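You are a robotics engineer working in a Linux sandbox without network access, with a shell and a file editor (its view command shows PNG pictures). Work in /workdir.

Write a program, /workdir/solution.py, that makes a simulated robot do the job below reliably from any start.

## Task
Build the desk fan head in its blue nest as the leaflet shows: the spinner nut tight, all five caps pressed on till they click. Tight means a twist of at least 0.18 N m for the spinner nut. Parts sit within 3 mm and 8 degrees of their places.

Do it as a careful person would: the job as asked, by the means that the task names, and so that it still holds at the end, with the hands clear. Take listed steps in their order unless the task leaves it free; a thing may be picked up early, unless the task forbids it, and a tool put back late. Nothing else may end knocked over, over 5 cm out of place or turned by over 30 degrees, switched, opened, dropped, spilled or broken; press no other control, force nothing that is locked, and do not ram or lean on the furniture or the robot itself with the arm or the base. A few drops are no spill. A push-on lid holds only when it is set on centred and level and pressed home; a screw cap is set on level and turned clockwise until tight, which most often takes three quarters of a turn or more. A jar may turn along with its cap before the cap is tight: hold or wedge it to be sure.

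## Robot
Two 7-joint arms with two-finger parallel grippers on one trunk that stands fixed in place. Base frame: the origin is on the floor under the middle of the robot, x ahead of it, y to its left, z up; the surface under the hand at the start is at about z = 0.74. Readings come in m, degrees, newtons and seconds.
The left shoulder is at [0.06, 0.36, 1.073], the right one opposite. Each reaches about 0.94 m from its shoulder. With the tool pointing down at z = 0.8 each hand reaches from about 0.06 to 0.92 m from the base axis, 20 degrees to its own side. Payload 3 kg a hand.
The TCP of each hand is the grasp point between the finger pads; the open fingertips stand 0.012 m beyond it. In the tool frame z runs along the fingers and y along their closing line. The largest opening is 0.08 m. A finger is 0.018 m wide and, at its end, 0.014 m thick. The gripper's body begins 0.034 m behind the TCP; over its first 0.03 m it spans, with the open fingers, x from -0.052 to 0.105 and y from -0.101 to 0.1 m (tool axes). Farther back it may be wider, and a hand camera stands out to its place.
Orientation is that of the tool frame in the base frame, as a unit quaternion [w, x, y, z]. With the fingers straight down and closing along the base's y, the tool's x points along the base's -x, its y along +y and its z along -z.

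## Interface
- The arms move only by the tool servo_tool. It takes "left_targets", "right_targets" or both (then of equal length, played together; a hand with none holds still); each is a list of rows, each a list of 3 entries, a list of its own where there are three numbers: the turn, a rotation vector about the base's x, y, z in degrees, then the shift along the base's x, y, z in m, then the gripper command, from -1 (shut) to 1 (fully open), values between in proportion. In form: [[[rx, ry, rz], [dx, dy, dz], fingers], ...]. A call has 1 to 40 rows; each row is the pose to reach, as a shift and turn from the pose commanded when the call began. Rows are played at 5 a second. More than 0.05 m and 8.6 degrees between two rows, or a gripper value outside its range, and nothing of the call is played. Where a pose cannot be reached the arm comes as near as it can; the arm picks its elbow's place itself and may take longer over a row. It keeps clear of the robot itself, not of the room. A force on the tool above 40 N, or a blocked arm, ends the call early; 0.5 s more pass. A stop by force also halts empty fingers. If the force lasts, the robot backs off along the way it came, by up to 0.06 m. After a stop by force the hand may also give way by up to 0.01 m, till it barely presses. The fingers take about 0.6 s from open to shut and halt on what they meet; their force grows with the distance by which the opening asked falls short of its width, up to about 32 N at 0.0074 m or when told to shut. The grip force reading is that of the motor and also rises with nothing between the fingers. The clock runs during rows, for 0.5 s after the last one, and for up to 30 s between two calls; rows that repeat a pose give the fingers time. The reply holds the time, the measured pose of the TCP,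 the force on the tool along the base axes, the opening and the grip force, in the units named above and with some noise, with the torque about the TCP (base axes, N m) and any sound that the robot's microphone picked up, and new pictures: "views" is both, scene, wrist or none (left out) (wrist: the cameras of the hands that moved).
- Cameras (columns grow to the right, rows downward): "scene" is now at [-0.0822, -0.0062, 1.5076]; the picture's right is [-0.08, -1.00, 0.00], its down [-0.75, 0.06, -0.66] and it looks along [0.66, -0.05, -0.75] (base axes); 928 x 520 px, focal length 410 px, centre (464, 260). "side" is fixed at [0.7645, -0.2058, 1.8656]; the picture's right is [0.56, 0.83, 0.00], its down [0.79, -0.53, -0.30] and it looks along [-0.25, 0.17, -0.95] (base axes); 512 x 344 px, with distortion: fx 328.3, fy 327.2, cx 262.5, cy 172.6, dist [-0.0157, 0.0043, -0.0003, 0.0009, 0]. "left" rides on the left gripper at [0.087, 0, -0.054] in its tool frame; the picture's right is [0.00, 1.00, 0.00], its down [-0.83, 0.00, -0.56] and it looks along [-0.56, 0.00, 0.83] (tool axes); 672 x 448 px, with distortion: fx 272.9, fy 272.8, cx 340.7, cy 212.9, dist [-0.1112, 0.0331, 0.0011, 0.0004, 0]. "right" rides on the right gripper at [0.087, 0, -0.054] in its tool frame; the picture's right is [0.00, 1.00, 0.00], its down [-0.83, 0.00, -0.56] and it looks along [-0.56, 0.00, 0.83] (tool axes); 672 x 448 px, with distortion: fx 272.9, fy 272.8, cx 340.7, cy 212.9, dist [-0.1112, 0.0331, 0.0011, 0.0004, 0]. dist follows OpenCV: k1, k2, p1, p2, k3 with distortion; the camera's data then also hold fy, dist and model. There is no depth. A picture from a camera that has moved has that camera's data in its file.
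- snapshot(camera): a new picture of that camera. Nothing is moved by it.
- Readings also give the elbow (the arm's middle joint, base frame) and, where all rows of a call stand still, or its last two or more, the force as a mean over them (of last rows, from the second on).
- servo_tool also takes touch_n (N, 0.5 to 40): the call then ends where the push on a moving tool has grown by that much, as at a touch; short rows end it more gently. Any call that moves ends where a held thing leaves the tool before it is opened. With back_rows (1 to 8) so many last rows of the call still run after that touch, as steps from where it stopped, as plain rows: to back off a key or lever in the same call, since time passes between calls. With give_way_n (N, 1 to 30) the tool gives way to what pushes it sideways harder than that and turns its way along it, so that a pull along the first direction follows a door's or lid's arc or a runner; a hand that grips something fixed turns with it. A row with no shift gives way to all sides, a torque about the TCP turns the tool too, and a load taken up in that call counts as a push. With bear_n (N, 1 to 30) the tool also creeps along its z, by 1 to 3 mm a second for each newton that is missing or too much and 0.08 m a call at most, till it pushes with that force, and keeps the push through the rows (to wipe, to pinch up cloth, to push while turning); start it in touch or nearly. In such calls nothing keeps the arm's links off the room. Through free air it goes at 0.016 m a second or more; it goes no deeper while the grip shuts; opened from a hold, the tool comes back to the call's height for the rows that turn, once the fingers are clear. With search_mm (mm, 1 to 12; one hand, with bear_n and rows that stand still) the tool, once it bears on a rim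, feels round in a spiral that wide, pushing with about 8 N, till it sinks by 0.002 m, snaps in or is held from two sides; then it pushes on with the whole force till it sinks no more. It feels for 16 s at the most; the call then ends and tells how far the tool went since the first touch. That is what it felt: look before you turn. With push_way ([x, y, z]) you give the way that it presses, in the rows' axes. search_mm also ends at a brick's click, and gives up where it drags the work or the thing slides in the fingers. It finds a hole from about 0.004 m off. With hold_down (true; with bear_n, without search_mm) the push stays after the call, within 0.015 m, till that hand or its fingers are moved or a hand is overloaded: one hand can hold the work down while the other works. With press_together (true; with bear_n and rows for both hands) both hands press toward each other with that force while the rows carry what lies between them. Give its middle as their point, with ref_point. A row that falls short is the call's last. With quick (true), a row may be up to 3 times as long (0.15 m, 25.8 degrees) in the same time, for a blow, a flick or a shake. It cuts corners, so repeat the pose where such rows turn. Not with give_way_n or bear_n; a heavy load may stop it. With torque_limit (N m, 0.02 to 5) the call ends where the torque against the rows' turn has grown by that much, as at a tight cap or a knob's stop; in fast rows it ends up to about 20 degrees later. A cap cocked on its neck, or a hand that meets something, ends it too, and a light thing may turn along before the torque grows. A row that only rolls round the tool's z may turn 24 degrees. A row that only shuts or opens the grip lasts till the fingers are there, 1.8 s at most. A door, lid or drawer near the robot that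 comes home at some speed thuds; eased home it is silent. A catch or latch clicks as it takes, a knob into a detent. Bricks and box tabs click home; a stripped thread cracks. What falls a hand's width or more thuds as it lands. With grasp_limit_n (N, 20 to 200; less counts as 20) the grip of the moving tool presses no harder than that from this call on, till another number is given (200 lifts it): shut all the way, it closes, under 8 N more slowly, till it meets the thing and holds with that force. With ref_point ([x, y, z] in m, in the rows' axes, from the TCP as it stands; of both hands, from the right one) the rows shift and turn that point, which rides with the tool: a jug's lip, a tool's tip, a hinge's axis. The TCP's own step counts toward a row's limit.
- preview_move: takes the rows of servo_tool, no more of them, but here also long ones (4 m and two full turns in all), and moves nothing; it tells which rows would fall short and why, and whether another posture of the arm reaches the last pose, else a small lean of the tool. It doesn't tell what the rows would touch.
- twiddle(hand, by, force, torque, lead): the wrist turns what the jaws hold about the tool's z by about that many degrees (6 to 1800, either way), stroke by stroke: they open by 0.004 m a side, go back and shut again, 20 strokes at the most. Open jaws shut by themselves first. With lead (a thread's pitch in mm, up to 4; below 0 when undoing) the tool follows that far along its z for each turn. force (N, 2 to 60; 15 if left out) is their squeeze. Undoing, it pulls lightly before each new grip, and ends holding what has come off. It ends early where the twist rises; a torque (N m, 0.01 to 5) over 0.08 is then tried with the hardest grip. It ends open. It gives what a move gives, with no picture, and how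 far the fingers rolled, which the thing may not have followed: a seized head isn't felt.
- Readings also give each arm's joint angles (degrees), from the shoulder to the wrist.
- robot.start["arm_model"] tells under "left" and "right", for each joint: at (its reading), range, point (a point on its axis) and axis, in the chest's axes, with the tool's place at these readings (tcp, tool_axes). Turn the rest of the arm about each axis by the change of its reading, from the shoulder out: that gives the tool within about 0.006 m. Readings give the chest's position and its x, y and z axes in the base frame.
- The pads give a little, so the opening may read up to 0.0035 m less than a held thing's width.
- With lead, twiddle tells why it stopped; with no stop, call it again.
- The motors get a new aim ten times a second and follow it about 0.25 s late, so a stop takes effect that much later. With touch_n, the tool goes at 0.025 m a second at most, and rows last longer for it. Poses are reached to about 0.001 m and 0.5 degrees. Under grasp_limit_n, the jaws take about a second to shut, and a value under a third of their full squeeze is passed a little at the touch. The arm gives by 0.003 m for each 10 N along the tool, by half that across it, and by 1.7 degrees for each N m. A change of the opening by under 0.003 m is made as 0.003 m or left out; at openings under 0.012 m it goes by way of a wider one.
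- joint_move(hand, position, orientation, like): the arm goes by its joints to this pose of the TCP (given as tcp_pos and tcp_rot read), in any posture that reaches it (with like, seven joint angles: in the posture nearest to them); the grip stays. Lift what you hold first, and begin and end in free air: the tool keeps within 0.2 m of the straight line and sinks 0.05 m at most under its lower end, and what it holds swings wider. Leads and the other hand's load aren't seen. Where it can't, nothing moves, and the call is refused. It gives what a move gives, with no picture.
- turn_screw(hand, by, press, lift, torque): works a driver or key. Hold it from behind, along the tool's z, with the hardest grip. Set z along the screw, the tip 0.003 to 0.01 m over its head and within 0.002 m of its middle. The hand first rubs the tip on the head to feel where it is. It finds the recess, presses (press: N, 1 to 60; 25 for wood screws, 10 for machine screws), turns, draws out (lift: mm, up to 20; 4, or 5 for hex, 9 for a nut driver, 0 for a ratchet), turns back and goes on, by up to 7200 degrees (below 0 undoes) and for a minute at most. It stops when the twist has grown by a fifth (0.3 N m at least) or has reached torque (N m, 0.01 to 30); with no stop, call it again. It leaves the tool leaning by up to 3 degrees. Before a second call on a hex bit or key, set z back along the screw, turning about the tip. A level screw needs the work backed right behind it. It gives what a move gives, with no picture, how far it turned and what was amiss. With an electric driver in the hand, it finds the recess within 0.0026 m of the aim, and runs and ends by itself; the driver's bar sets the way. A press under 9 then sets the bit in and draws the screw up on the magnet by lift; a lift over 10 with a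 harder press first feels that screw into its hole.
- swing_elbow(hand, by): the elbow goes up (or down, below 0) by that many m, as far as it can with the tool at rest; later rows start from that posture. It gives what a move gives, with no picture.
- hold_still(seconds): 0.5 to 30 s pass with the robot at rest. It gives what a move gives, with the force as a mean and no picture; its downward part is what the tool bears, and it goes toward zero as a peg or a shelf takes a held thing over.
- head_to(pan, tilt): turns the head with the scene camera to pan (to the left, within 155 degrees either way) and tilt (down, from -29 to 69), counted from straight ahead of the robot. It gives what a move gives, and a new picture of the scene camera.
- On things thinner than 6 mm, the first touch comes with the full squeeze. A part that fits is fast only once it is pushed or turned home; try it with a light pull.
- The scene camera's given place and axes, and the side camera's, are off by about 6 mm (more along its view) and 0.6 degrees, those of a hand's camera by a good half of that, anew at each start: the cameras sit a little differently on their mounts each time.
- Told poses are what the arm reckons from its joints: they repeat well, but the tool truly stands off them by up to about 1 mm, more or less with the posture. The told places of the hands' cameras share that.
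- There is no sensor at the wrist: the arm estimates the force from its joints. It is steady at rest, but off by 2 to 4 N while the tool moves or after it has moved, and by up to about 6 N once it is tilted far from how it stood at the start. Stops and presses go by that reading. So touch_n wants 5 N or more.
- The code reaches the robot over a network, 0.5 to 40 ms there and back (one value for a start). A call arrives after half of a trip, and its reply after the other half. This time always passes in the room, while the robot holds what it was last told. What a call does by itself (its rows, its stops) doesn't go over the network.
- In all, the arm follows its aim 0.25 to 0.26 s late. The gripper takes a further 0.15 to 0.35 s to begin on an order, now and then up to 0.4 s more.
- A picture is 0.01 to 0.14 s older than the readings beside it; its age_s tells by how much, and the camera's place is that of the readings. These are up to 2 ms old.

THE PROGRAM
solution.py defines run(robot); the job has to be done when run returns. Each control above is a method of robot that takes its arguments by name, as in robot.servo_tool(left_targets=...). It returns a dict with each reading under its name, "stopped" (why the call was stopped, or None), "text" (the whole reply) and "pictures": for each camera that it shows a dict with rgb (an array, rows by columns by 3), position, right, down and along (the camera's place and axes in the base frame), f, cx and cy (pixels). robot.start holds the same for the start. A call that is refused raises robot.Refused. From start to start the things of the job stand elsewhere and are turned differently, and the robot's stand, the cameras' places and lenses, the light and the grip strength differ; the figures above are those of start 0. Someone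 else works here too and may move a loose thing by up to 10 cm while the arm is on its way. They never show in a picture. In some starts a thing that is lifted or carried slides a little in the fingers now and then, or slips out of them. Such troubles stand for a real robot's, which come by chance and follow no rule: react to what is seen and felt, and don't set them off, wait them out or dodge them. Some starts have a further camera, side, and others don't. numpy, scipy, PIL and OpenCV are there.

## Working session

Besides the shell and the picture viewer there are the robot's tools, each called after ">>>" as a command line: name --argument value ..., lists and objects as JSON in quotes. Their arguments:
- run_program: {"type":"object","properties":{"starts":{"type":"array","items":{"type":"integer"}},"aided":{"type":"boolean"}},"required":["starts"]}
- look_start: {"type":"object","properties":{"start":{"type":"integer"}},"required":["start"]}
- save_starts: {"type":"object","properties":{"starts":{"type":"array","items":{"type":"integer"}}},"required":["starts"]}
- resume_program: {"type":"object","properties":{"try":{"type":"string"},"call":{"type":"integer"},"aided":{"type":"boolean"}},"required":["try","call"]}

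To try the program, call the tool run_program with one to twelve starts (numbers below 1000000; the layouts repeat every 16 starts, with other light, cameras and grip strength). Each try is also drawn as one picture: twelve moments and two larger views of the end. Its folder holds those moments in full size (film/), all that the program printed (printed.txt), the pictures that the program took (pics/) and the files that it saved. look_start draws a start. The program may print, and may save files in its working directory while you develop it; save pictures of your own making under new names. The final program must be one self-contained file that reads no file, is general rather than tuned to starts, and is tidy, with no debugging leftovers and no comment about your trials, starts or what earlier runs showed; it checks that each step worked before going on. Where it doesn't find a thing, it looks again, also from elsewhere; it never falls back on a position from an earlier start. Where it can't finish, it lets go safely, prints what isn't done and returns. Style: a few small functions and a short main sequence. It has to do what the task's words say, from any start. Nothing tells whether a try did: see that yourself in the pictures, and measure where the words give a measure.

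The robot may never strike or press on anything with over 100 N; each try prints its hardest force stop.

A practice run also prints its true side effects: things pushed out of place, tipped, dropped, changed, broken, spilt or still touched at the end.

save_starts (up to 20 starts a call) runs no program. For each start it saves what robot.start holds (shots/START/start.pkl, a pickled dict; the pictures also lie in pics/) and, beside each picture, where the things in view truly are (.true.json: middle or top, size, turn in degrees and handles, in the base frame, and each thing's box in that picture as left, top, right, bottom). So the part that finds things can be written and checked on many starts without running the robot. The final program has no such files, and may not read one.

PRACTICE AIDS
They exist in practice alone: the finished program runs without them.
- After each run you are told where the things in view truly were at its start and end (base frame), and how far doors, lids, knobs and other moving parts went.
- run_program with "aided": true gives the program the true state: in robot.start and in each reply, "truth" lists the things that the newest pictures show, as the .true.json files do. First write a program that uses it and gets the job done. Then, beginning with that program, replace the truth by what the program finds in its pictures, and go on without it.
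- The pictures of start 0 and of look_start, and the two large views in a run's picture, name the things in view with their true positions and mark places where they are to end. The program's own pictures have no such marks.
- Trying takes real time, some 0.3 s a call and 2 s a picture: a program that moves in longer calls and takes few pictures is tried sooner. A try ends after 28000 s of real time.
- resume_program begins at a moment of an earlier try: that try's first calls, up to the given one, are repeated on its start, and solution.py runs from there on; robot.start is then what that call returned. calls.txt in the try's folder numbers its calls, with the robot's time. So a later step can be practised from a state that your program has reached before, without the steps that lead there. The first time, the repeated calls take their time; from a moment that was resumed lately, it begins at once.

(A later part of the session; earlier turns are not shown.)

```bash
cd /workdir; cat src/70_find.py src/74_grips.py
```

```text
# ---------------------------------------------------------------- finding things

def band(x, y, inner, outer):
    return (np.hypot(x, y) >= inner) & (np.hypot(x, y) < outer)


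def lugs(x, y, radius):
    return band(np.abs(x) - STUDS[0, 0], np.abs(y) - STUDS[0, 1], 0, radius)


def rim_sign(x, y):
    return band(x, y, 80, 85) | lugs(x, y, 7), band(x, y, 88, 95) & ~lugs(x, y, 11)


def hub_sign(x, y):
    holes = band(x, y, 0, 5) | band(x, y, 16, 22) & (np.abs(wrap(np.degrees(np.arctan2(y, x)), 60)) < 13)
    return holes, band(x, y, 0, 25) & ~holes


def rack_sign(x, y):
    plate = (np.abs(x) < 35) & (np.abs(y) < 168)
    return plate, (np.abs(x) < 60) & (np.abs(y) < 193) & ~plate


def leaflet_sign(x, y):
    sheet = (np.abs(x - 12) < 12) & (np.abs(y) < 212)
    return sheet, (np.abs(x + 3) < 27) & (np.abs(y) < 240) & ~sheet


def round_sign(hole, radius):
    return lambda x, y: (band(x, y, hole + 0.5 * bool(hole), radius), band(x, y, 0, hole - 1) | band(x, y, radius + 5, radius + 8))


# For each kind as seen from above: its colour, the height (mm) at which it shows, a function that gives the areas with and
# without that colour, the grid's cell (mm) and the turns to try.
SIGNS = {
    "back": (dark, 72, rim_sign, 2, range(-45, 45, 3)),
    "leaflet": (cream, 4, leaflet_sign, 4, range(-30, 31, 2)),
    "rack": (cream, 10, rack_sign, 3, range(-90, 90, 3)),
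    "ring": (YELLOW, 28, rim_sign, 2, range(-45, 45, 3)),
    "guard": (dark, 3, rim_sign, 2, range(-45, 45, 3)),
    "disc": (ORANGE, 9, round_sign(4.6, 24), 1.5, [0]),
    "hub": (dark, 12, hub_sign, 1.5, range(-30, 30, 6)),
    "nut": (dark, 14, round_sign(0, 14), 1.5, [0]),
    "spacer": (white, 9, round_sign(6, 12), 1.5, [0]),
    "centre cap": (YELLOW, 9, round_sign(0, 17), 1.5, [0]),
    "stud cap": (RED, 12, round_sign(0, 7), 1.5, [0]),
    "blade": (ORANGE, 12, lambda x, y: (band(x, y, 0, 20), None), 3, [0]),
}


def shade(view, screens, grow=7):
    """1 where any of these shapes is in the picture, else 0."""
    mask = np.zeros(view.rgb.shape[:2], np.float32)
    for shape, frame in screens:
        mask[silhouette(view, shape, frame)] = 1
    return cv2.dilate(mask, np.ones((grow, grow)))


def screens_of(things, kinds):
    return [(BULKS[thing.kind], thing.frame) for thing in things if thing.kind in kinds]


def raised(things):
    """The shapes of the things that stand high enough to hide the bench behind them."""
    return [(BULKS[thing.kind], thing.frame) for thing in things if thing.kind == "back" or thing.on_fan()]


def top_view(views, area, height, cell, things=(), blank=()):
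    """The area as seen from straight above, sharp at that height, with the bench at grey 128: places, colours and cover.

    The blank shapes and what no view shows come out as plain bench.
    """
    ticks = [np.arange(low, high, cell * MM) for low, high in area]
    places = np.stack([*np.meshgrid(*ticks, indexing="ij"), np.full([len(axis) for axis in ticks], TABLE + height * MM)], -1)
    colours, cover = 128e-12, 1e-12
    for view in views:
        pixels = view.project(places)
        free = (1 - shade(view, view.screens + screens_of(things, ["leaflet"]))) * (1 - 0.999 * shade(view, raised(things) + screens_of(things, ["guard"])))
        weight = unit(view.camera[:3, 3] - places)[..., 2] ** 14 * view.inside(pixels, 2) * sample(free, pixels)
        if (weight > 1e-4).any():
            picture = sample(view.rgb, pixels)
            picture *= 128 / np.median(picture[weight > 1e-4][:, 1])
            picture += (128 - picture) * sample(shade(view, blank, 5), pixels)[..., None]
            colours, cover = colours + picture * weight[..., None], cover + weight
    return places, np.broadcast_to(colours / np.expand_dims(cover, -1), places.shape), cover


def candidates(kind, views, area, things, count):
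    """The likeliest poses of a kind of thing in the area, with their scores, away from the known things."""
    colour, height, sign, cell, yaws = SIGNS[kind]
    wider = np.array(area) + np.array([-1, 1]) * (0.1 if len(yaws) > 10 else 0.03)
    places, picture, _ = top_view(views, wider, height, cell, things, raised(things) + screens_of(things, ["disc", "blade"] * (kind == "blade")))
    ticks = np.arange(-(252 // cell), 252 // cell + 1) * cell
    grid = np.stack([*np.meshgrid(ticks, ticks, indexing="ij"), np.zeros((len(ticks),) * 2)], -1)
    scores, shown = [], np.float32(colour(picture))
    for yaw in yaws:
        on, off = sign(*np.moveaxis(carry(turn("z", -yaw), grid), -1, 0)[:2])
        kernel = on / on.sum() - (0 if off is None else off / off.sum())
        trim = int(min(np.flatnonzero(kernel.any(axis))[0] for axis in (0, 1))) - 1
        scores.append(cv2.filter2D(shown, -1, kernel[trim:-trim, trim:-trim], borderType=cv2.BORDER_CONSTANT))
    best = np.max(scores, 0)
    allowed = ((places[..., :2] >= np.array(area)[:, 0]) & (places[..., :2] <= np.array(area)[:, 1])).all(-1)
    peaks = np.argwhere(allowed & (best > 0.08) & (best == cv2.dilate(best, np.ones((11, 11)))))
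    low = cloud_of(thing for thing in things if kind != "blade" or thing.kind == "leaflet")
    low = low[low[:, 2] < TABLE + 45 * MM, :2]
    peaks = [(i, j) for i, j in sorted(peaks.tolist(), key=lambda peak: -best[tuple(peak)])[:60]
             if np.linalg.norm(low - places[i, j, :2], axis=1).min() > 5 * MM][:count]
    return [(shift(*places[i, j, :2], TABLE) @ turn("z", yaws[np.argmax([score[i, j] for score in scores])]), best[i, j]) for i, j in peaks]


def best_views(views, place, things=(), count=3):
    """The views that show this place most steeply and freely."""
    around = place + circle(20 * MM, 0, 6)

    def worth(view):
        eye, seen = view.camera[:3, 3], view.inside(view.project(around), 6)
        for shape, frame in view.screens + screens_of(things, ["back", "leaflet"]):
            seen &= ~shape.hides(carry(inverse(frame), eye), carry(inverse(frame), around))
        return (seen.mean() + 0.05 * view.inside(view.project(place))) * unit(eye - place)[2] ** 2

    ranked = sorted(((worth(view), index) for index, view in enumerate(views)), reverse=True)[:count]
    return [views[index] for value, index in ranked if value > 0.3 * ranked[0][0]]


def refine(thing, views, things):
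    """Fits a thing that lies on the bench to the views; gives its pose and how well they agree."""
    views = best_views(views, thing.middle(), things)
    freedom = {"blade": (3, 3, 3, 6, 6, 6), "rack": (3, 3, 1, 0, 0, 1), "back": (4, 4, 5, 0, 0, 3)}
    freedom = freedom.get(thing.kind, (4, 4, 0.7, 0, 0, 3 * (len(SIGNS[thing.kind][4]) > 1)))
    near = [other for other in things if other is not thing and (other.kind == "rack" or np.linalg.norm(other.middle() - thing.middle()) < 0.08)]
    return locate(views, SHAPES[thing.kind], [thing.frame], freedom, screens_of(near, set(SHAPES) - {"back"}))


def search_blade(views, place, things):
    """The pose in which a blade near this place covers the most orange."""
    place, points = place + [0, 0, 12 * MM], CLOUDS["blade"]
    patches = [Patch(view, place, ORANGE, view.screens + screens_of(things, ["rack"]), ignore=shade(view, screens_of(things, ["blade", "disc"]), 3))
               for view in best_views(views, place, things)]
    resting = [turn("z", yaw) @ rest for yaw in range(0, 360, 15) for rest in (LYING, np.eye(4))]
    seeds = np.concatenate([resting * 4, poses(np.zeros((1200, 3)), Rotation.random(1200, 0).as_rotvec(degrees=True))]) @ shift(*-BLADE_MIDDLE)
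    random = np.random.default_rng(0)
    seeds[:, :2, 3] += place[:2] + random.normal(size=(len(seeds), 2)) * 4 * MM
    seeds[:, 2, 3] += TABLE - carry(seeds, points[::9])[..., 2].min(1) + (random.random(len(seeds)) < 0.35) * 10 * MM

    def score(frames):
        sunk = np.maximum(TABLE - carry(frames, points[::9])[..., 2].min(1) - MM, 0) / MM
        return sum(patch.score(points, frames) for patch in patches) / max(len(patches), 1) - 30 * sunk

    return evolve(score, seeds, BLADE_MIDDLE, np.array([3, 3, 3, 10, 10, 10]))[0]


def find(kind, views, area, things):
    """One more thing of this kind in the area, besides the known things, or None."""
    found = []
    for frame, score in candidates(kind, views, area, things, 4):
        if kind == "leaflet":
            return Thing(kind, frame) if score > 0.3 else None
        if kind == "blade":
            frame = search_blade(views, frame[:3, 3], things)
        for guess in [frame, frame @ turn("z", 180)][:1 + (kind == "rack")]:
            fitted, agreement = refine(Thing(kind, guess), views, things)
            log('   cand', kind, show(fitted), round(score, 2), round(agreement, 2))  # dev
            found += [(agreement + score, Thing(kind, fitted))] * int(agreement > 0.35)
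        if found and (kind == "blade" or score > 0.5 and agreement > 0.6):
            break
    return max(found, key=lambda entry: entry[0])[1] if found else None


def bench_area(views, back):
    """The limits in x and y of the grey top round the fan."""
    centre = back.frame[:2, 3]
    places, picture, cover = top_view(views, ((centre[0] - 0.4, centre[0] + 0.2), (centre[1] - 0.8, centre[1] + 0.8)), 0, 5)
    picture = cv2.blur(picture, (3, 3))
    tint = np.abs(2 * picture[..., 1] - picture[..., 0] - picture[..., 2]) / (picture[..., 1] + 1)
    grey = np.where((tint < 0.045) & (picture[..., 1] > 85), 1.0, -1.0) * (cover > 1e-6)
    rows, columns = np.cumsum(grey[:, 70:-70].mean(1)), np.cumsum(grey[50:].mean(0))
    return (places[rows[:60].argmin(), 0, 0], centre[0] + 0.3), (places[0, columns[:130].argmin(), 1], places[0, 190 + columns[190:].argmax(), 1])


# ---------------------------------------------------------------- grips

# Boxes round the hand, as limits in x, y and z of the tool frame; those of a finger are counted from its pad's face.
FINGER_BOXES = np.array([[(-9.2, 9.2), (0, 14.5), (-7, 12.4)], [(-10, 10), (7, 21), (-14, -4.5)], [(-12, 12), (10, 28), (-36, -12)]]) * MM
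BODY_BOXES = np.array([[(-25, 25), (-102, 102), (-110, -34)], [(-32, 32), (-88, 88), (-155, -60)], [(-52, 0), (-17, 17), (-79, -43)],
                       [(77, 108), (-15, 15), (-82, -47)], [(30, 80), (-8, 8), (-100, -66)], [(-44, 44), (-44, 44), (-290, -109)]]) * MM

# How often a part repeats round its axis, its width in the fingers, the height of the TCP on it, the height of its seat
# over the bench and how far above that it is let go (all in mm), and the steepest lean of the tool that sets it in well.
Part = namedtuple("Part", "symmetry width grasp seat drop lean")
PARTS = {
    "back": Part(1, 7.7, 100.0, 0.0, 0, 8),
    "spacer": Part(24, 24.0, 13.7, 58.4, 12, 24),
    "hub": Part(6, 52.6, 15.5, 67.3, 0, 24),
    "blade": Part(1, 11.7, 14.5, 79.3, 0, 0),
    "disc": Part(24, 48.6, 14.6, 92.8, 0, 24),
    "nut": Part(24, 28.8, 16.8, 102.5, 8, 0),
    "ring": Part(4, 4.0, 31.0, 74.3, 8, 32),
    "guard": Part(4, 36.0, 35.5, 104.0, 0, 32),
    "stud cap": Part(24, 14.0, 17.0, 108.2, 2, 24),
    "centre cap": Part(24, 34.0, 14.5, 135.7, 1.3, 16),
}

# tool is the tool's pose on the part as it lies, held its pose on the part once the fingers are shut (None if not known).
Grip = namedtuple("Grip", "tool held width opening cost upends", defaults=(0, False))


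def fingertips(tool, opening):
    """The height of the fingers' lowest corner over the bench."""
    return tool[2, 3] - TABLE - np.abs(tool[2, :3]) @ [9.2 * MM, opening / 2 + 14.5 * MM, 12.4 * MM]


def skyline(points):
    """The highest of the points in each small cell of the bench."""
    points = points[np.argsort(-points[:, 2])]
    return points[np.unique(np.floor(points[:, :2] / (2 * MM)) @ [1, 1e4], return_index=True)[1]]


def box_gap(tool, boxes, points):
    """The gap between the points and boxes in the tool frame, on their way straight down to the tool's pose."""
    axes = tool[:3, :3].T
    normals = np.r_[axes, np.cross(axes, (0, 0, 1))]
    normals = np.r_[normals, -normals]
    normals = unit(normals[(np.linalg.norm(normals, axis=1) > 0.05) & (normals[:, 2] < 0.02)])
    middles, halves = carry(tool, boxes.mean(2)), np.ptp(boxes, axis=2) / 2
    extents = halves @ np.abs(axes) + 15 * MM
    low, high = (middles - extents).min(0), (middles + extents).max(0)
    points = points[(points[:, 2] > low[2]) & (np.abs(points[:, :2] - (low + high)[:2] / 2) < (high - low)[:2] / 2).all(1)]
    faces = middles @ normals.T + halves @ np.abs(normals @ axes.T).T
    return ((normals @ points.T)[:, None] - faces.T[..., None]).max(0).min(initial=15 * MM), low[2] + 15 * MM - TABLE


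def room(tool, width, opening, points):
    """The gap between the hand and the points or the bench; gaps to the hand's body count for less than those to the fingers."""
    finger = FINGER_BOXES + [(0, 0), (width / 2, opening / 2), (0, 0)]
    gap, height = box_gap(tool, np.r_[finger, -finger * [[-1], [1], [-1]]], points)
    return min(gap, 0.5 * min(box_gap(tool, BODY_BOXES, points))) if height > -2 * MM else -1.0


def wrist_room(chain, joints, points):
    """For each posture, the gap between the points and the links behind the hand."""
    _, places, axes = chain.forward(joints)
    forearm = unit(places[:, 3] - places[:, 5])
    balls = np.stack([places[:, 5] + side * axes[:, 5] + back * forearm for side in (0, 0.08) for back in (0, 0.1, 0.2)], 1)
    points = points[points[:, 2] > TABLE + 50 * MM][::4]
    offsets = balls[:, :, None] - points
    offsets[..., 2] = np.maximum(offsets[..., 2], 0)
    return np.linalg.norm(offsets, axis=3).min((1, 2), initial=1) - 58 * MM


def spins(kind):
    return [turn("z", yaw) for yaw in np.arange(0, 360, 360 / PARTS[kind].symmetry)]


def part_grips(thing, leans, offsets=((0, 0),)):
    """Grips across a round part, or across the ring's wall between two lugs; offsets shift the hand along and up (mm)."""
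    part = PARTS[thing.kind]
    places = [turn("z", yaw) for yaw in range(0, 360 // part.symmetry, 15)]
    if thing.kind == "ring":
        places = [turn("z", yaw) @ shift(x=82.6 * MM) @ turn("z", side) for yaw in range(-30, 31, 12) for side in (-90, 90)]
    grips = []
    for place, lean, (x, z), gap in itertools.product(places, leans, offsets, (5, 2.5)[:1 + (len(places) == 1)]):
        tool = downward(lean=lean)
        tool = place @ shift(x * MM, 0, (part.grasp + z - 12.4 + np.abs(tool[2, :3]) @ [9.2, 0, 12.4]) * MM) @ tool
        grips.append(Grip(tool, tool, part.width * MM, (part.width + 2 * gap) * MM, 0.7 * abs(lean / 12) ** 1.5 + 0.4 * (5 - gap + abs(x) + z)))
    return grips


def setting_grips(thing):
    steepest = PARTS[thing.kind].lean
    return part_grips(thing, range(-steepest, steepest + 1, 8))


def root_grips(blade):
    """Grips on the outer half of an upright blade's root, which leave room for its neighbours in the hub."""
    places = [(shift(9 * MM, 0, height * MM) @ downward(yaw), yaw / 180 + (height - 14.5) / 4) for height in (14.5, 17.5, 20.5) for yaw in (0, 180)]
    return [Grip(tool, tool, 11.7 * MM, 20 * MM, cost) for tool, cost in places if tilt(blade.frame) < 20]


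def face_up(frame):
    """1 for a blade that lies so that it can be stood up, -1 for one that lies on its other face."""
    return frame[..., 2, :3] @ LYING[2, :3]


def upright(blade):
    """The pose of a lying blade once it has been stood on its peg."""
    return shift(*blade.frame[:2, 3], TABLE + 10.2 * MM) @ turn("z", heading(blade.frame)) @ shift(2 * MM, 2 * MM)


def upending_grips(blade, points):
    """Grips that turn a lying blade upright as they shut on its root."""
    crowded = cKDTree(points).query(carry(upright(blade) @ shift(x=-2 * MM), CLOUDS["blade"]))[0].min() < 2 * MM
    if crowded or face_up(blade.frame) < np.cos(np.radians(13)) or blade.frame[2, 3] > TABLE + 14 * MM:
        return []
    return [Grip(inverse(blade.frame) @ upright(blade) @ shift(5 * MM, 0, 4 * MM) @ downward(yaw), shift(5 * MM, 0, 11 * MM) @ downward(yaw),
                 11.7 * MM, 32 * MM, yaw / 90, upends=True) for yaw in (0, 180)]


def pinching_grips(blade):
    """Grips that pinch a blade however it lies; to turn one over, the fingers should point from its root toward its tip."""
    cloud, grips, overturned = blade.cloud(), [], face_up(blade.frame) < -0.3
    leans = (-48, -42, *range(-36, 37, 12), 42, 48)
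    for x, depth, yaw, lean in itertools.product((0, 4, 14, 24, 38), (5, 9, 13, 17), range(0, 360, 15), leans):
        tool = shift(*carry(blade.frame, np.array([x, 0, 4 + x / 10]) * MM)) @ downward(heading(blade.frame) + yaw, lean) @ shift(z=-depth * MM)
        tool[2, 3] += max(1.2 * MM - fingertips(tool, 0), 0)
        local = carry(inverse(tool), cloud)
        strip = local[(np.abs(local[:, 0]) < 11 * MM) & (local[:, 2] < 14 * MM) & (local[:, 2] > -10 * MM)]
        pad = strip[(np.abs(strip[:, 0]) < 8 * MM) & (strip[:, 2] < 11.5 * MM) & (strip[:, 2] > -4 * MM)]
        if len(pad) < 30:
            continue
        low, high = pad[pad[:, 1] < pad[:, 1].min() + MM].mean(0), pad[pad[:, 1] > pad[:, 1].max() - MM].mean(0)
        width, extent = np.ptp(pad[:, 1]), np.ptp(strip[:, 1])
        skew, at_root = np.hypot(*(high - low)[::2]) / width, x < 10 and yaw % 180 == 0
        if at_root or skew < 0.35 and extent < width + 3 * MM:
            tool = inverse(blade.frame) @ tool @ shift(y=strip[:, 1].min() + extent / 2)
            doubt = (not at_root) * (1 + 3 * skew + (extent - width) / (3 * MM)) + (depth - 5) / 5 + (width / (40 * MM)) ** 2
            cost = 15 * (0.75 - tool[0, 2]) + 4 * doubt if overturned else (lean / 24) ** 2 + doubt
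            grips.append(Grip(tool, None, width, extent + 7 * MM, cost))
    return grips


def any_grips(thing):
    """Grips that will do for moving a thing aside."""
    if thing.kind == "blade":
        return pinching_grips(thing)
    if thing.kind == "back":
        return setting_grips(thing)
    return part_grips(thing, range(-42, 43, 6), ((0, 0), (-5, 0), (5, 0), (0, 3))[:1 if thing.kind == "ring" else 4])
```

```bash
cd /workdir; cat src/76_plan.py src/78_bench.py
```

```text
# ---------------------------------------------------------------- planning

# Where a part is to go: the thing that takes it, its seats in that thing's frame, and how far above a seat it is let go.
Goal = namedtuple("Goal", "base seats drop")
Way = namedtuple("Way", "cost arm thing frame grip joints")
AWKWARD = 6


def aloft(tool, height=TRAVEL):
    return shift(z=max(height - tool[2, 3], 0)) @ tool


def hover_height(kind, seat):
    """How far above its seat a part is clear of all that stands round it."""
    top = TABLE + (128 if seat[2, 3] > TABLE + 40 * MM else 58) * MM
    return max(top - seat[2, 3] - CLOUDS[kind][:, 2].min(), 20 * MM)


def rate(arm, tools, grips, points):
    """What it costs to bring the open hand straight down to each pose, and the joints that do it."""
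    tools, points = np.reshape(tools, (-1, 4, 4)), skyline(points)
    joints, reached = arm.chain.solve(tools)
    gaps = np.array([room(tool, grip.width, grip.opening, points) if ok else -1 for tool, grip, ok in zip(tools, grips, reached)])
    costs, chosen = np.full(len(tools), np.inf), np.flatnonzero(gaps > 0.8 * MM)
    for some in np.array_split(chosen, len(chosen) // 200 + 1) if len(chosen) else ():
        posture, reached = arm.chain.solve([aloft(tool) for tool in tools[some]], joints[some])
        gap = np.minimum(gaps[some], 0.3 * wrist_room(arm.chain, joints[some], points))
        costs[some] = np.where(reached & (gap > 0.8 * MM), 3 * ramp(gap, 6 * MM, 0) ** 2, np.inf)
        costs[some] += arm.chain.strain(joints[some]) + 0.3 * arm.chain.strain(posture)
    return costs, joints


def rate_seats(arm, goal, grips, points):
    """The costs and joints for setting a part in each of the goal's seats (columns) with each grip (rows)."""
    seats = [goal.base.frame @ seat @ shift(z=goal.drop) for seat in goal.seats]
    costs, joints = rate(arm, [seat @ grip.held for grip in grips for seat in seats],
                         [grip._replace(opening=grip.width + 5 * MM) for grip in grips for _ in seats], points)
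    return costs.reshape(len(grips), -1), joints.reshape(len(grips), -1, 7)


def best_way(bench, thing, grips, goal=None, like=None):
    """The cheapest way to take a thing so that it can go into the goal, or None; like is a way to stay close to."""
    if not grips or goal and not goal.seats:
        return None
    points, ways = bench.cloud(without=thing), []
    frames, rows = zip(*[(thing.frame @ spin, row) for row in range(len(grips)) for spin in spins(thing.kind)])
    tools = [frame @ grips[row].tool for frame, row in zip(frames, rows)]
    for arm in [like.arm] if like else bench.arms:
        costs, joints = rate(arm, tools, [grips[row] for row in rows], points)
        costs += np.array([grips[row].cost for row in rows]) + bench.whims(len(rows))
        if like:
            costs += np.array([apart(tool, like.frame @ like.grip.tool) for tool in tools]) @ [100, 0.2]
        usable = sorted({row for row, cost in zip(rows, costs) if np.isfinite(cost)})
        if goal and usable:
            setting = np.full(len(grips), np.inf)
            setting[usable] = rate_seats(arm, goal, [grips[row] for row in usable], points)[0].min(1)
            costs += setting[list(rows)]
        best = costs.argmin()
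        ways += [Way(costs[best], arm, thing, frames[best], grips[rows[best]], joints[best])] * int(np.isfinite(costs[best]))
    return min(ways, key=lambda way: way.cost, default=None)


def fan_goal(bench, kind):
    """The free seats for this kind of part on the fan."""
    part = PARTS[kind]
    base = bench.built({"back": "nest", "blade": "hub", "stud cap": "guard", "centre cap": "guard"}.get(kind, "back"))[0]
    places = [shift(z=(part.seat - (PARTS[base.kind].seat if base.kind in PARTS else 0)) * MM) @ turn("z", 30 * (kind == "hub"))]
    if kind in ("blade", "stud cap"):
        places = HUB_POCKETS if kind == "blade" else [shift(*stud * MM) @ places[0] for stud in STUDS]
    free = [place for place in places if all(apart(base.frame @ place, other.frame)[0] > 8 * MM for other in bench.built(kind))]
    return Goal(base, [place @ spin for place in free for spin in spins(kind)], part.drop * MM)


def rack_goal(bench, blade):
    """The rack's pockets into which a blade can be lowered."""
    rack = bench.built("rack")[0]
    tree = cKDTree(cloud_of(thing for thing in bench.loose if thing is not blade))
    free = [pocket for pocket in RACK_POCKETS if apart(rack.frame @ pocket, blade.frame)[0] > 8 * MM
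            and tree.query(carry(rack.frame @ pocket @ np.array([shift(z=z * MM) for z in (0, 10, 20, 30)]), CLOUDS["blade"]))[0].min() > 4 * MM]
    return Goal(rack, free, 5.5 * MM)


def handy_pockets(bench, goal):
    """Those of the rack goal's pockets from which an arm can take a blade to the hub."""
    blades = [Thing("blade", goal.base.frame @ pocket) for pocket in goal.seats]
    return goal._replace(seats=[pocket for pocket, blade in zip(goal.seats, blades)
                                if best_way(bench, blade, root_grips(blade), fan_goal(bench, "blade"))])


def neighbours(bench, thing):
    """The other loose things that lie round a thing, the nearest first."""
    tree = cKDTree(thing.cloud())
    gaps = {other: tree.query(other.cloud())[0].min() for other in bench.loose if other is not thing}
    return [other for other in sorted(gaps, key=gaps.get) if gaps[other] < 0.1]


def blockers(bench, thing):
    """As many of a thing's neighbours as have to go before it can be taken."""
    trial, near = copy.copy(bench), neighbours(bench, thing)
    for count in range(1, len(near) + 1):
        trial.loose = [other for other in bench.loose if other not in near[:count]]
        if best_way(trial, thing, any_grips(thing)):
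            return near[:count]
    return []


def clearing_moves(bench, things):
    """Lists of moves that put one of these things aside, or else what is in their way. A move is a thing, a function that
    gives its grips, and a goal (None for a free spot)."""
    yield [(thing, any_grips, None) for thing in things]
    in_the_way = [others[-1] for thing in things if (others := blockers(bench, thing))]
    yield [(other, any_grips, None) for other in in_the_way]
    yield [(next_to, any_grips, None) for other in in_the_way for next_to in neighbours(bench, other)[:2]]


def building_moves(bench, kind):
    """Lists of moves toward having a part of this kind on the fan, the most direct first."""
    things, goal = [thing for thing in bench.loose if thing.kind == kind], fan_goal(bench, kind)
    things = [thing for thing in things if thing.on_fan()] or things
    if kind == "blade":
        yield [(blade, root_grips, goal) for blade in things]
        rack = handy_pockets(bench, rack_goal(bench, Thing(kind, pose())))
        yield [(blade, root_grips, rack) for blade in things]
        yield [(blade, lambda lying: upending_grips(lying, bench.cloud(without=lying)), rack) for blade in things]
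    else:
        yield [(thing, setting_grips, goal) for thing in things]
    yield from clearing_moves(bench, things)


def choose(bench, lists, kind):
    """The cheapest move in the first list that has a possible one, as a way, the function that gave its grip, and a goal."""
    for moves in lists:
        moves = [(way, grips, goal) for thing, grips, goal in moves if (way := best_way(bench, thing, grips(thing), goal))]
        if moves:
            return min(moves, key=lambda move: move[0].cost)
    raise Failed(f"no {kind} can be taken")


def stranded(bench):
    """The loose parts that will be hard to get at once the fan stands complete in its nest."""
    trial, nest = copy.copy(bench), bench.built("nest")[0].frame
    trial.fan, trial.loose, trial.setbacks = [Thing(kind, nest @ shift(z=PARTS[kind].seat * MM)) for kind in ("back", "ring", "guard")], [], 0
    near = [thing for thing in bench.loose if thing.kind != "back" and np.linalg.norm((thing.middle() - nest[:3, 3])[:2]) < 0.17]
    return [thing for thing in near if not (way := best_way(trial, thing, any_grips(thing))) or way.cost > AWKWARD]


def free_spots(bench, kind):
    """Places on the bench with room for a part, and how unhandy each is."""
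    grid = np.array(list(itertools.product(*(np.arange(low + 50 * MM, high - 50 * MM, 15 * MM) for low, high in bench.area))))
    radii, points = np.linalg.norm((CLOUDS[kind] - CLOUDS[kind].mean(0))[:, :2], axis=1), bench.cloud()
    radius, foot = radii.max(), radii[CLOUDS[kind][:, 2] < 45 * MM].max()
    gap = np.minimum(cKDTree(points[:, :2]).query(grid)[0], grid[:, 0] - bench.area[0][0])
    free = (gap > foot + 8 * MM) & (cKDTree(points[points[:, 2] > TABLE + 34 * MM, :2]).query(grid)[0] > radius + 8 * MM)
    reaches = np.array([np.linalg.norm(grid - arm.chain.shoulder[:2], axis=1) for arm in bench.arms])
    fan = bench.built("nest")[0].frame[:2, 3]
    builder = np.argmin([np.linalg.norm(fan - arm.chain.shoulder[:2]) for arm in bench.arms])
    costs = (80 * np.maximum(radius + 0.05 - gap, 0) + 4 * ramp(np.linalg.norm(grid - fan, axis=1) - radius, 0.24, 0.1) + bench.whims(len(grid))
             + 30 * np.maximum((reaches.min(0) if kind == "blade" else reaches[builder] - radius / 2) - 0.74, 0))
    return grid[free], costs[free]


def laid_down(arm, attitude, opening):
    """The tool's pose in this attitude with its load's middle at the origin, as low over the bench as load and hand allow."""
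    cloud = carry(attitude, arm.load.cloud())
    tool = shift(*-cloud.mean(0)[:2], TABLE - cloud[:, 2].min() + 3 * MM * (arm.load.kind == "blade")) @ attitude
    return shift(z=max(0.8 * MM - fingertips(tool, opening), 8 * MM - box_gap(tool, BODY_BOXES, np.zeros((0, 3)))[1], 0)) @ tool


def resting_attitudes(arm, opening):
    """Tool poses that lay the load down at the origin, with their costs: a blade is to fall face up, other parts stay level."""
    if arm.load.kind != "blade":
        return [(0, laid_down(arm, pose(rotation=arm.load.frame[:3, :3].T), opening))]
    found = []
    for lean, roll in itertools.product(range(-48, 61, 6), range(-36, 37, 6)):
        tool = laid_down(arm, downward(0, lean, roll), opening)
        fall = carry(tool, arm.load.cloud())[:, 2].min() - TABLE
        cost = 25 * max(0.85 - face_up(tool @ arm.load.frame), 0) + (lean / 60) ** 2 + (roll / 40) ** 2 + (fall / (12 * MM)) ** 2
        found.append((cost, tool))
    return sorted(found, key=lambda entry: entry[0])[:16:4]


def resting_pose(bench, arm):
    """A tool pose, with its joints, in which the part in the hand just clears a free spot of the bench."""
    grip = Grip(None, None, arm.width, arm.width + 10 * MM)
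    spots, worth = free_spots(bench, arm.load.kind)
    worth += 30 * np.maximum(np.linalg.norm(spots - arm.chain.shoulder[:2], axis=1) - 0.76, 0) + np.linalg.norm(spots - arm.tool[:2, 3], axis=1)
    yaws = range(0, 1 if arm.load.kind == "back" else 360, 30)
    options = [(worth[spot] + cost, shift(*spots[spot]) @ turn("z", yaw) @ tool)
               for spot, (cost, tool), yaw in itertools.product(np.argsort(worth)[:40:4], resting_attitudes(arm, grip.opening), yaws)]
    if options:
        extra, tools = zip(*options)
        costs, joints = rate(arm, tools, [grip] * len(tools), bench.cloud())
        best = (costs + extra).argmin()
        if np.isfinite(costs[best]):
            return tools[best], joints[best]
    raise Failed(f"there is no free spot for the {arm.load.kind}")


# ---------------------------------------------------------------- the bench

class Bench:
    """The arms and all that is known about the bench: its fixtures, the fan as far as it is built, and the loose parts."""

    def __init__(self, robot):
        self.arms = [Arm(robot, side) for side in ("left", "right")]
        self.fixtures, self.fan, self.loose, self.area = [], [], [], None
        self.setbacks, self.random = 0, np.random.default_rng(0)

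    def built(self, kind):
        return [thing for thing in self.fixtures + self.fan if thing.kind == kind]

    def things(self, without=None):
        return [thing for thing in self.fixtures + self.fan + self.loose if thing is not without]

    def cloud(self, without=None):
        return cloud_of(self.things(without))

    def adjust(self, base, frame):
        """Corrects where a thing is, along with what has been built on it."""
        change = frame @ inverse(base.frame)
        for thing in self.fan[self.fan.index(base):] if base in self.fan else [base]:
            thing.frame = change @ thing.frame

    def whims(self, count):
        """Random costs that make a new try differ from one that failed."""
        return self.random.random(count) * 0.7 * min(self.setbacks, 4)
```

```bash
cd /workdir; cat src/80_move.py src/85_handle.py src/90_main.py
```

```text
# ---------------------------------------------------------------- moving about

def expect(condition, trouble):
    if not condition:
        raise Failed(trouble)


def check_load(arm):
    """Makes sure that the fingers still have their part."""
    if arm.load and arm.width < 0.5 * arm.load.width:
        kind, arm.load = arm.load.kind, None
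        raise Failed(f"the {kind} has slipped out of the fingers")


def arrive(arm, target):
    check_load(arm)
    distance, angle = apart(arm.tool, target)
    expect(distance < 4 * MM and angle < 3, f"the {arm.side} hand did not get where it was to go")


def lower(arm, target, speed=0.025, touch=10):
    """Feels its way down to the target, on past stops that were no touch; tells how far above the target it ends."""
    for _ in range(6):
        height = arm.tool[2, 3]
        if arm.line(target, speed, rest=1, touch_n=touch) or height - arm.tool[2, 3] < 0.7 * MM or arm.tool[2, 3] < target[2, 3] + 0.3 * MM:
            break
    return arm.tool[2, 3] - target[2, 3]


def rise(bench, arm):
    """Takes the hand up into the free air, drawing its load out from under the fan first."""
    if arm.tool[2, 3] > TRAVEL - 10 * MM:
        return
    arm.line(shift(z=15 * MM) @ arm.aim, 0.04)
    for back in bench.built("back") if arm.load else ():
        points = carry(arm.tool, arm.load.cloud()) - back.frame[:3, 3]
        overlap = 104 * MM - np.linalg.norm(points[:, :2], axis=1).min()
        if overlap > 0 and points[:, 2].min() < 50 * MM and np.linalg.norm(points[:, :2].mean(0)) > 60 * MM:
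            arm.line(shift(*unit(points[:, :2].mean(0)) * overlap) @ arm.aim, 0.025, touch_n=10)
    arm.line(aloft(arm.aim), 0.15)
    check_load(arm)


def park(bench, arm):
    tool = shift(0.3, np.copysign(0.6, arm.chain.shoulder[1]), 1.05) @ downward()
    if apart(arm.tool, tool)[0] > 10 * MM:
        rise(bench, arm)
        arm.swing(tool, arm.chain.solve(tool)[0])


def travel(bench, arm, target, joints):
    """Brings the hand down to the target from straight above."""
    for other in bench.arms:
        if other is not arm:
            park(bench, other)
    rise(bench, arm)
    arm.swing(aloft(target), arm.chain.solve(aloft(target), joints)[0])
    arrive(arm, aloft(target))
    if target[2, 3] < TRAVEL:
        arm.line(aloft(target, TABLE + 0.19), 0.1)
        lower(arm, target)
        arrive(arm, target)


def passable(bench, arm, target):
    """Whether hand and load can go straight to the target."""
    tools, points = np.array([between(arm.aim, target, share) for share in np.linspace(0.2, 1, 5)]), bench.cloud()
    if arm.load and cKDTree(points).query(carry(tools, arm.load.cloud()[::3]))[0].min() < 6 * MM:
        return False
    joints, reached = arm.chain.solve(tools, arm.joints)
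    points = skyline(points)
    return (reached.all() and wrist_room(arm.chain, joints, points).min() > 10 * MM
            and min(room(tool, arm.width, arm.width, points) for tool in tools) > 4 * MM)


def look_round(bench, arm):
    """Views from both sides of where the hand hovers, and last from there."""
    hover, views = arm.aim, []
    across = hover[:3, 1]
    along = unit(np.cross(across, (0, 0, -1)))
    for side in (-1, 1):
        steps = [(-60, 40), (-35, 30), (0, 40), (40, 40), (-50 * side, 0), (-25 * side, -20)]
        places = (shift(*(x * along + side * y * across) * MM + (0, 0, z * MM)) @ hover for x, y in steps for z in (10, 40))
        place = next((place for place in places if passable(bench, arm, place)), None)
        if place is not None:
            arm.line(place, 0.12, rest=1)
            views.append(arm.look())
            arm.line(hover, 0.12, rest=1)
    arrive(arm, hover)
    return views + [arm.look()]


# ---------------------------------------------------------------- surveying the bench

def calibrate(bench, arm):
    """Finds out how the camera sits on the hand."""
    for x in (0.4, 0.46, 0.52):
        tool = shift(x, np.copysign(0.9 - x, arm.chain.shoulder[1]), 1.05) @ downward()
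        arm.swing(tool, arm.chain.solve(tool)[0])
        views = []
        for width in (0.02, 0.05, 0.08):
            arm.open(width, 6)
            views.append(arm.look())
        mount, agreement = mount_from_fingers(views)
        log('mount', arm.side, show(mount), round(agreement, 2))  # dev
        if agreement > 0.7:
            arm.mount = mount
            break
    park(bench, arm)


def scan(bench, arm):
    """Views from above of this arm's side of the bench, with the bench's top made a neutral grey."""
    row, views = (0.38, 0.12) if arm.side == "left" else (-0.54, -0.32, -0.1), []
    for x, y, lean in [(0.52, y, -20) for y in row] + [(0.78, y, -34) for y in row[::-1]]:
        x, y = np.array([x, y]) + bench.random.uniform(-0.03, 0.03, 2) * (bench.setbacks > 0)
        tools = [shift(x - back, y, 1.02) @ downward(180 + yaw, lean) for back in (0, 0.05) for yaw in (0, -15, 15, -30, 30)]
        joints, reached = arm.chain.solve(tools)
        if reached.any():
            travel(bench, arm, tools[reached.argmax()], joints[reached.argmax()])
            views.append(arm.look())
    places = np.stack([*np.meshgrid(np.linspace(0.55, 0.85, 20), np.linspace(-0.5, 0.35, 50)), np.full((50, 20), TABLE)], -1)
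    gains = 128 / np.median(np.concatenate([sample(view.rgb, view.project(places))[view.inside(view.project(places))] for view in views]), 0)
    arm.gains = arm.gains * gains
    for view in views:
        view.rgb *= gains
    return views


def survey(bench):
    """Looks the whole bench over and finds its fixtures and all parts that are not yet on the fan."""
    views = [view for arm in bench.arms for view in scan(bench, arm)]
    keep('survey', views)  # dev
    if not bench.fixtures:
        back = find("back", views, ((0.4, 1.0), (-0.5, 0.4)), [])
        expect(back, "the fan's back is not to be seen")
        back.frame[2, 3] = TABLE
        bench.fixtures, bench.fan, bench.area = [Thing("nest", back.frame)], [back], bench_area(views, back)
    bench.fixtures, bench.loose = bench.built("nest"), [thing for thing in bench.loose if thing.on_fan()]
    area = np.array(bench.area) + (-0.01, 0.01)
    behind = ((bench.fixtures[0].frame[0, 3] + 0.12, 1.3), area[1])
    for kind in ("leaflet", "rack"):
        bench.fixtures += filter(None, [find(kind, views, behind if kind == "leaflet" else area, bench.things())])
    expect(bench.built("rack"), "the blades' rack is not to be seen")
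    for kind in ("back", "ring", "guard", "disc", "hub", "nut", "spacer", "centre cap", "stud cap", "blade"):
        for _ in range(COUNTS[kind] - sum(thing.kind == kind for thing in bench.things())):
            bench.loose += filter(None, [find(kind, views, area, bench.things())])
    log('survey', [(t.kind, mm(t.frame[:3, 3], 0)) for t in bench.things()])  # dev


# ---------------------------------------------------------------- handling parts

def fit_load(arm, view, guesses, freedom=(1, 0.3, 0.7, 0.5, 2, 0.5)):
    """Fits the part in the hand to a view, starting from each of the guesses; tells how well the view agrees."""
    kind = arm.load.kind
    frame, agreement = locate([view], SHAPES[kind], view.tool @ guesses, freedom, pivot=view.tool, reaches=(5, 3, 2, 2))
    log('  load', kind, show(inverse(arm.load.frame) @ inverse(view.tool) @ frame), round(agreement, 2), 'w', mm(arm.width), 'tcp', show(inverse(frame) @ view.tool)); keep('load', kind, [view], frame)  # dev
    arm.load.frame = inverse(view.tool) @ frame
    return agreement


def slides(arm):
    """The load's pose as last seen, and the poses to which it may have slid in the fingers since."""
    changes = itertools.product((0, -10, 10), (0, -4, 4), (0, 3, 6, 9, -3))
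    return np.array([shift(x * MM, 0, z * MM) @ turn("y", pitch) @ arm.load.frame for pitch, x, z in changes])


def find_root(arm):
    """Finds a blade in fingers that have just shut on the sides of its root and so turned it square to them."""
    view, held = arm.look(), arm.load.frame
    axis = np.cross(held[:3, 1], (0, np.sign(held[1, 1]), 0))
    square = turn(axis, np.degrees(np.arcsin(np.linalg.norm(axis)))) @ held
    root = view.tool @ pose(carry(held, BLADE_ROOT) * (1, 0, 1), square[:3, :3])
    frames = np.array([shift(*root[:2, 0] * x * MM) @ root @ turn("y", pitch) @ shift(*-BLADE_ROOT)
                       for x in range(-10, 23, 2) for pitch in range(-24, 25, 4)])
    frames[:, 2, 3] += np.maximum(TABLE - carry(frames, CLOUDS["blade"])[..., 2].min(1), 0)
    scores = Patch(view, view.tool[:3, 3], ORANGE, view.screens, 1.9 * MM).score(CLOUDS["blade"], frames)
    fit_load(arm, view, inverse(view.tool) @ frames[np.argsort(-scores)[:5]], (3, 0.3, 1, 0.7, 4, 0.7))


def close_up(bench, way):
    """Hovers over the thing to be taken and measures it, and the parts round it, from close by."""
    arm, thing, tool = way.arm, way.thing, way.frame @ way.grip.tool
    arm.open(way.grip.opening, 1)
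    travel(bench, arm, shift(z=45 * MM) @ tool, way.joints)
    views = look_round(bench, arm)
    frame, agreement = refine(thing, views, bench.things())
    latest = refine(Thing(thing.kind, frame), views[-1:], bench.things(without=thing))[1]
    log('  see', thing.kind, show(inverse(thing.frame) @ frame), round(agreement, 2), round(latest, 2), len(views), show(frame)); keep('see', thing.kind, views, frame)  # dev
    if min(agreement, 1.5 * latest) < 0.35:
        bench.loose = [other for other in bench.loose if other is not thing]
        raise Failed(f"the {thing.kind} is not where it was")
    thing.frame = frame
    for other in bench.loose:
        if other is not thing and np.linalg.norm(other.middle() - tool[:3, 3]) < 0.07:
            frame, agreement = refine(other, views, bench.things())
            log('    near', other.kind, show(inverse(other.frame) @ frame), round(agreement, 2))  # dev
            other.frame = frame if agreement > 0.45 else other.frame


def reach_for(bench, way):
    """Lowers the open fingers round the thing."""
    arm, tool = way.arm, way.frame @ way.grip.tool
    arm.open(way.grip.opening, 3)
    hover = shift(z=45 * MM) @ tool
    if apart(arm.aim, hover)[1] < 20:
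        arm.line(hover, 0.05)
    else:
        travel(bench, arm, hover, way.joints)
    expect(lower(arm, tool, touch=7) < 2.5 * MM, f"the fingers met something beside the {way.thing.kind}")


def shut_on(arm, kind, frame, widths):
    """Shuts the fingers slowly on a part that lies at this pose; if they end between these widths, it is the arm's load."""
    arm.open(0, 9, grasp_limit_n=20)
    arm.open(0, 4, grasp_limit_n=200)
    log('  shut', mm(arm.width), mm(widths))  # dev
    expect(widths[0] < arm.width < widths[1], f"the fingers did not get hold of the {kind}")
    arm.load = Thing(kind, inverse(arm.tool) @ frame)
    arm.load.width = arm.width


def stand_up(arm, lying, held):
    """Shuts the fingers on a lying blade's root, which stands it on its peg, and then shifts them to hold it as wanted."""
    shut_on(arm, "blade", lying, ROOT_WIDTHS)
    find_root(arm)
    blade, arm.load = arm.tool @ arm.load.frame, None
    along = (blade @ held - arm.tool)[:3, 3] @ arm.tool[:3, 0]
    arm.open(arm.width + 3.2 * MM)
    arm.line(shift(z=9.5 * MM) @ arm.aim @ shift(x=along), 0.02, rest=1)
    shut_on(arm, "blade", blade, ROOT_WIDTHS)
    find_root(arm)


def grasp(arm, kind, frame, grip):
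    """Takes hold of the part between the open fingers and works out how it sits in them."""
    if grip.upends:
        stand_up(arm, frame, grip.held)
    elif grip.held is None:
        shut_on(arm, kind, frame, (0.4 * grip.width, grip.opening))
        if ROOT_WIDTHS[0] < arm.width < ROOT_WIDTHS[1] and abs(arm.load.frame[1, 0]) < 0.3:
            find_root(arm)
    else:
        shut_on(arm, kind, frame, grip.width + np.array([-2.5, 2]) * MM)
        arm.load.frame = shift(y=-carry(arm.load.frame, grip.held[:3, 3])[1]) @ arm.load.frame


def take(bench, way, grips, goal):
    """Picks a thing up."""
    arm, thing = way.arm, way.thing
    log('TAKE', thing.kind, arm.side, round(way.cost, 1), getattr(grips, '__name__', ''), goal and goal.base.kind, show(way.frame @ way.grip.tool))  # dev
    close_up(bench, way)
    way = best_way(bench, thing, grips(thing), goal, like=way)
    expect(way, f"the {thing.kind} cannot be taken as it lies")
    reach_for(bench, way)
    grasp(arm, thing.kind, way.frame, way.grip)
    bench.loose, bench.fan = ([other for other in things if other is not thing] for things in (bench.loose, bench.fan))
    rise(bench, arm)
    if way.grip.held is not None:
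        fit_load(arm, arm.look(), slides(arm))


def let_go(arm, gap=5 * MM):
    """Opens the fingers just enough and draws them up off the part; gives the part where it was let go."""
    thing = Thing(arm.load.kind, arm.tool @ arm.load.frame)
    arm.open(arm.load.width + gap, 5)
    arm.load = None
    arm.line(shift(z=12 * MM) @ arm.aim, 0.03)
    arm.line(shift(z=30 * MM) @ arm.aim, 0.08, rest=1)
    return thing


def put_down(bench, arm):
    """Sets the part in the hand on a free spot of the bench and sees how it has come to lie."""
    tool, joints = resting_pose(bench, arm)
    log('PUT', arm.load.kind, show(tool))  # dev
    travel(bench, arm, shift(z=50 * MM) @ tool, joints)
    short = lower(arm, shift(z=-1 * MM) @ tool, touch=6)
    log('  short', mm(short))  # dev
    expect(short < (12 if arm.load.kind == "blade" else 6) * MM, f"the spot for the {arm.load.kind} is not free")
    thing = let_go(arm, 10 * MM)
    bench.loose.append(thing)
    views, middle = look_round(bench, arm), thing.middle()
    frame, agreement = refine(thing, views, bench.things())
    found = Thing(thing.kind, frame) if agreement > 0.7 else find(thing.kind, views, middle[:2, None] + (-0.06, 0.06), bench.things(without=thing))
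    keep('put', thing.kind, views, found.frame if found else thing.frame)  # dev
    expect(found, f"the {thing.kind} is not where it was put")
    log('  lies', show(found.frame), 'let go at', show(thing.frame), round(face_up(thing.frame), 2), round(face_up(found.frame), 2))  # dev
    thing.frame = found.frame


def line_up(bench, arm, goal):
    """Brings the part in the hand over the handiest of the goal's seats and measures both; gives that seat."""
    kind, base = arm.load.kind, goal.base
    costs, joints = rate_seats(arm, goal, [Grip(None, inverse(arm.load.frame), arm.width, 0)], bench.cloud())
    best = (costs[0] + bench.whims(len(goal.seats))).argmin()
    expect(np.isfinite(costs[0, best]), f"the {kind} cannot be set in as it is held")
    seat = goal.seats[best]
    travel(bench, arm, shift(z=hover_height(kind, base.frame @ seat)) @ base.frame @ seat @ inverse(arm.load.frame), joints[0, best])
    views, shape = look_round(bench, arm), SHAPES[base.kind].round_about(seat[:3, 3])
    fit_load(arm, views[-1], slides(arm))
    others = [(SHAPES[thing.kind], thing.frame) for thing in bench.things(without=base)
              if thing.kind != "nest" and np.linalg.norm(thing.middle() - arm.tool[:3, 3]) < 0.2]
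    sightings = [(view, shape, view.screens + others + [(BULKS[kind], view.tool @ arm.load.frame)] * (kind != "guard")) for view in views]
    guesses = [base.frame] + [shift(*step) @ base.frame for step in circle(3.5 * MM, 0, 6)]
    freedom = (2, 2, 1, 0, 0, {"hub": 3, "guard": 0.3}.get(base.kind, 1))
    frame, agreement = best_fit(sightings, guesses, freedom, pivot=base.frame @ shift(*seat[:3, 3]))
    log('  base', base.kind, show(inverse(base.frame) @ frame), round(agreement, 2), len(views), round(costs[0, best], 1)); keep('base', base.kind, views, frame)  # dev
    expect(agreement > 0.42, f"the {base.kind} is not where it was")
    bench.adjust(base, frame)
    return frame @ seat


def sink(arm, seat, drop):
    """Lowers the part in the hand until it is no more than drop above its seat, feeling round for the hole if need be."""
    tool = shift(z=drop) @ seat @ inverse(arm.load.frame)
    arm.line(aloft(tool, arm.aim[2, 3]), 0.02, rest=1)
    short = lower(arm, shift(z=-1.5 * MM) @ tool, 0.01, 6) - 1.5 * MM
    log('  sink', mm(short), mm((arm.tool - tool)[:2, 3]))  # dev
    if short > 3.5 * MM:
        arm.play([arm.aim] * 2, bear_n=8, search_mm=3.5, push_way=[0, 0, -1])
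        short = lower(arm, shift(*(arm.tool - tool)[:2, 3], -1.5 * MM) @ tool, 0.01, 6) - 1.5 * MM
        log('  searched', mm(short), mm((arm.tool - tool)[:2, 3]))  # dev
    check_load(arm)
    return short < 3.5 * MM


def press_home(arm, cap):
    """Presses a cap that stands on its seat with the tips of the shut fingers, harder and harder until it snaps home."""
    hover = arm.aim
    arm.open(0, 5)
    tip = np.array([np.clip(-50 * hover[2, 0], -7, 7), 0, 11.5]) * MM
    tool = shift(*carry(cap.frame, (0, 0, CLOUDS[cap.kind][:, 2].max())) - carry(hover, tip)) @ hover
    arm.line(aloft(tool, hover[2, 3]), 0.03)
    if lower(arm, shift(z=-4 * MM) @ tool, 0.015, 6) > 0.5 * MM:
        for force in (15, 22, 28, 30):
            if not arm.snapped:
                arm.play([arm.aim] * 8, bear_n=force, push_way=[0, 0, -1])
        if not arm.snapped:
            arm.line(shift(z=-3 * MM) @ arm.aim, 0.005, touch_n=6)
    log('  click', arm.snapped, mm(arm.tool[2, 3] - TABLE))  # dev
    arm.line(aloft(arm.aim, hover[2, 3]), 0.05)
    arm.open(PARTS[cap.kind].width * MM + 5 * MM)
    arm.line(hover, 0.03, rest=1)


def tighten(arm):
    """Turns the nut down its thread until it is tight."""
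    for _ in range(8):
        arm.call(arm.robot.twiddle, hand=arm.side, by=720, force=30, torque=0.3, lead=1.25)
        if "rose to the torque asked for" in arm.text:
            log('  tight', mm((arm.tool @ arm.load.frame)[2, 3] - TABLE))  # dev
            return True
    return False


def find_seated(bench, arm, kind, seat):
    """The part that the hand has just left on this seat, as it is seen to sit there."""
    others = [(SHAPES[other.kind], other.frame) for other in bench.things() if np.linalg.norm(other.middle() - seat[:3, 3]) < 0.12]
    guesses = [shift(z=height * MM) @ seat for height in (0, 4, 8, 12)]
    for again in (False, True):
        views = look_round(bench, arm) if again else [arm.look()]
        frame, agreement = locate(views, SHAPES[kind], guesses, (1, 1, 1, 2, 2, 2), others)
        log('  seated', kind, show(inverse(seat) @ frame), round(agreement, 2)); keep('seated', kind, views, frame)  # dev
        if agreement > 0.45 and sits(frame, seat):
            break
    expect(agreement > 0.3, f"the {kind} is not on its seat")
    return Thing(kind, frame)


def sits(frame, seat):
    offset = inverse(seat) @ frame
    return np.linalg.norm(offset[:3, 3]) < 2.8 * MM and tilt(offset) < 7


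def set_in(bench, arm, goal):
    """Puts the part in the hand into one of the goal's seats and makes it fast; unless it then sits there, it stays loose."""
    kind, arm.snapped = arm.load.kind, False
    for _ in range(3):
        seat = line_up(bench, arm, goal)
        if sink(arm, seat, goal.drop):
            break
    else:
        raise Failed(f"the {kind} does not go in")
    fast = kind != "nut" or tighten(arm)
    let_go(arm)
    thing = find_seated(bench, arm, kind, seat)
    if kind.endswith("cap") and not arm.snapped:
        press_home(arm, thing)
        fast, thing = arm.snapped, find_seated(bench, arm, kind, seat)
    if fast and sits(thing.frame, seat) and goal.base.kind != "rack":
        bench.fan.append(Thing(kind, seat))
    else:
        bench.loose.append(thing)


# ---------------------------------------------------------------- the job

def move(bench, way, grips, goal):
    """Takes a thing and puts it into the goal, or aside."""
    take(bench, way, grips, goal)
    if goal:
        set_in(bench, way.arm, goal)
    else:
        put_down(bench, way.arm)


def clear_surroundings(bench):
    """Moves aside what the fan would put out of reach; where even the bare back is in the way, it is lifted out for that."""
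    for _ in range(10):
        things = stranded(bench) if len(bench.fan) < 2 else []
        if not things:
            return
        ways = [best_way(bench, thing, any_grips(thing)) for thing in things]
        if bench.fan and not all(way and way.cost < AWKWARD for way in ways):
            things = bench.fan
        move(bench, *choose(bench, clearing_moves(bench, things), things[0].kind))


def missing(bench):
    return [kind for kind, count in COUNTS.items() for _ in range(count - len(bench.built(kind)))]


def empty_hands(bench):
    for arm in bench.arms:
        if arm.load:
            put_down(bench, arm)
        elif arm.fingers == -1:
            arm.open(arm.width + 10 * MM)


def stand_back(bench):
    empty_hands(bench)
    for arm in bench.arms:
        park(bench, arm)


def get_ready(bench):
    stand_back(bench)
    for arm in bench.arms:
        calibrate(bench, arm)


def build(bench):
    """Goes on with the job from however things are."""
    empty_hands(bench)
    survey(bench)
    clear_surroundings(bench)
    moves = 0
    while wanted := missing(bench):
        expect(moves < 8, f"no {wanted[0]} gets onto the fan")
        move(bench, *choose(bench, building_moves(bench, wanted[0]), wanted[0]))
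        moves += 1
        if missing(bench) != wanted:
            moves = bench.setbacks = 0


def persist(bench, step, tries):
    """Carries out a step, starting it over after each trouble."""
    for _ in range(tries):
        try:
            return step(bench)
        except Failed as trouble:
            print(f"{trouble}; trying again")
            log('FAILED', trouble)  # dev
            bench.setbacks += 1


def run(robot):
    bench = Bench(robot)
    persist(bench, get_ready, 3)
    persist(bench, build, 30)
    persist(bench, stand_back, 5)
    print("not done: " + ", ".join(missing(bench)) if missing(bench) else "the fan head is built")
```

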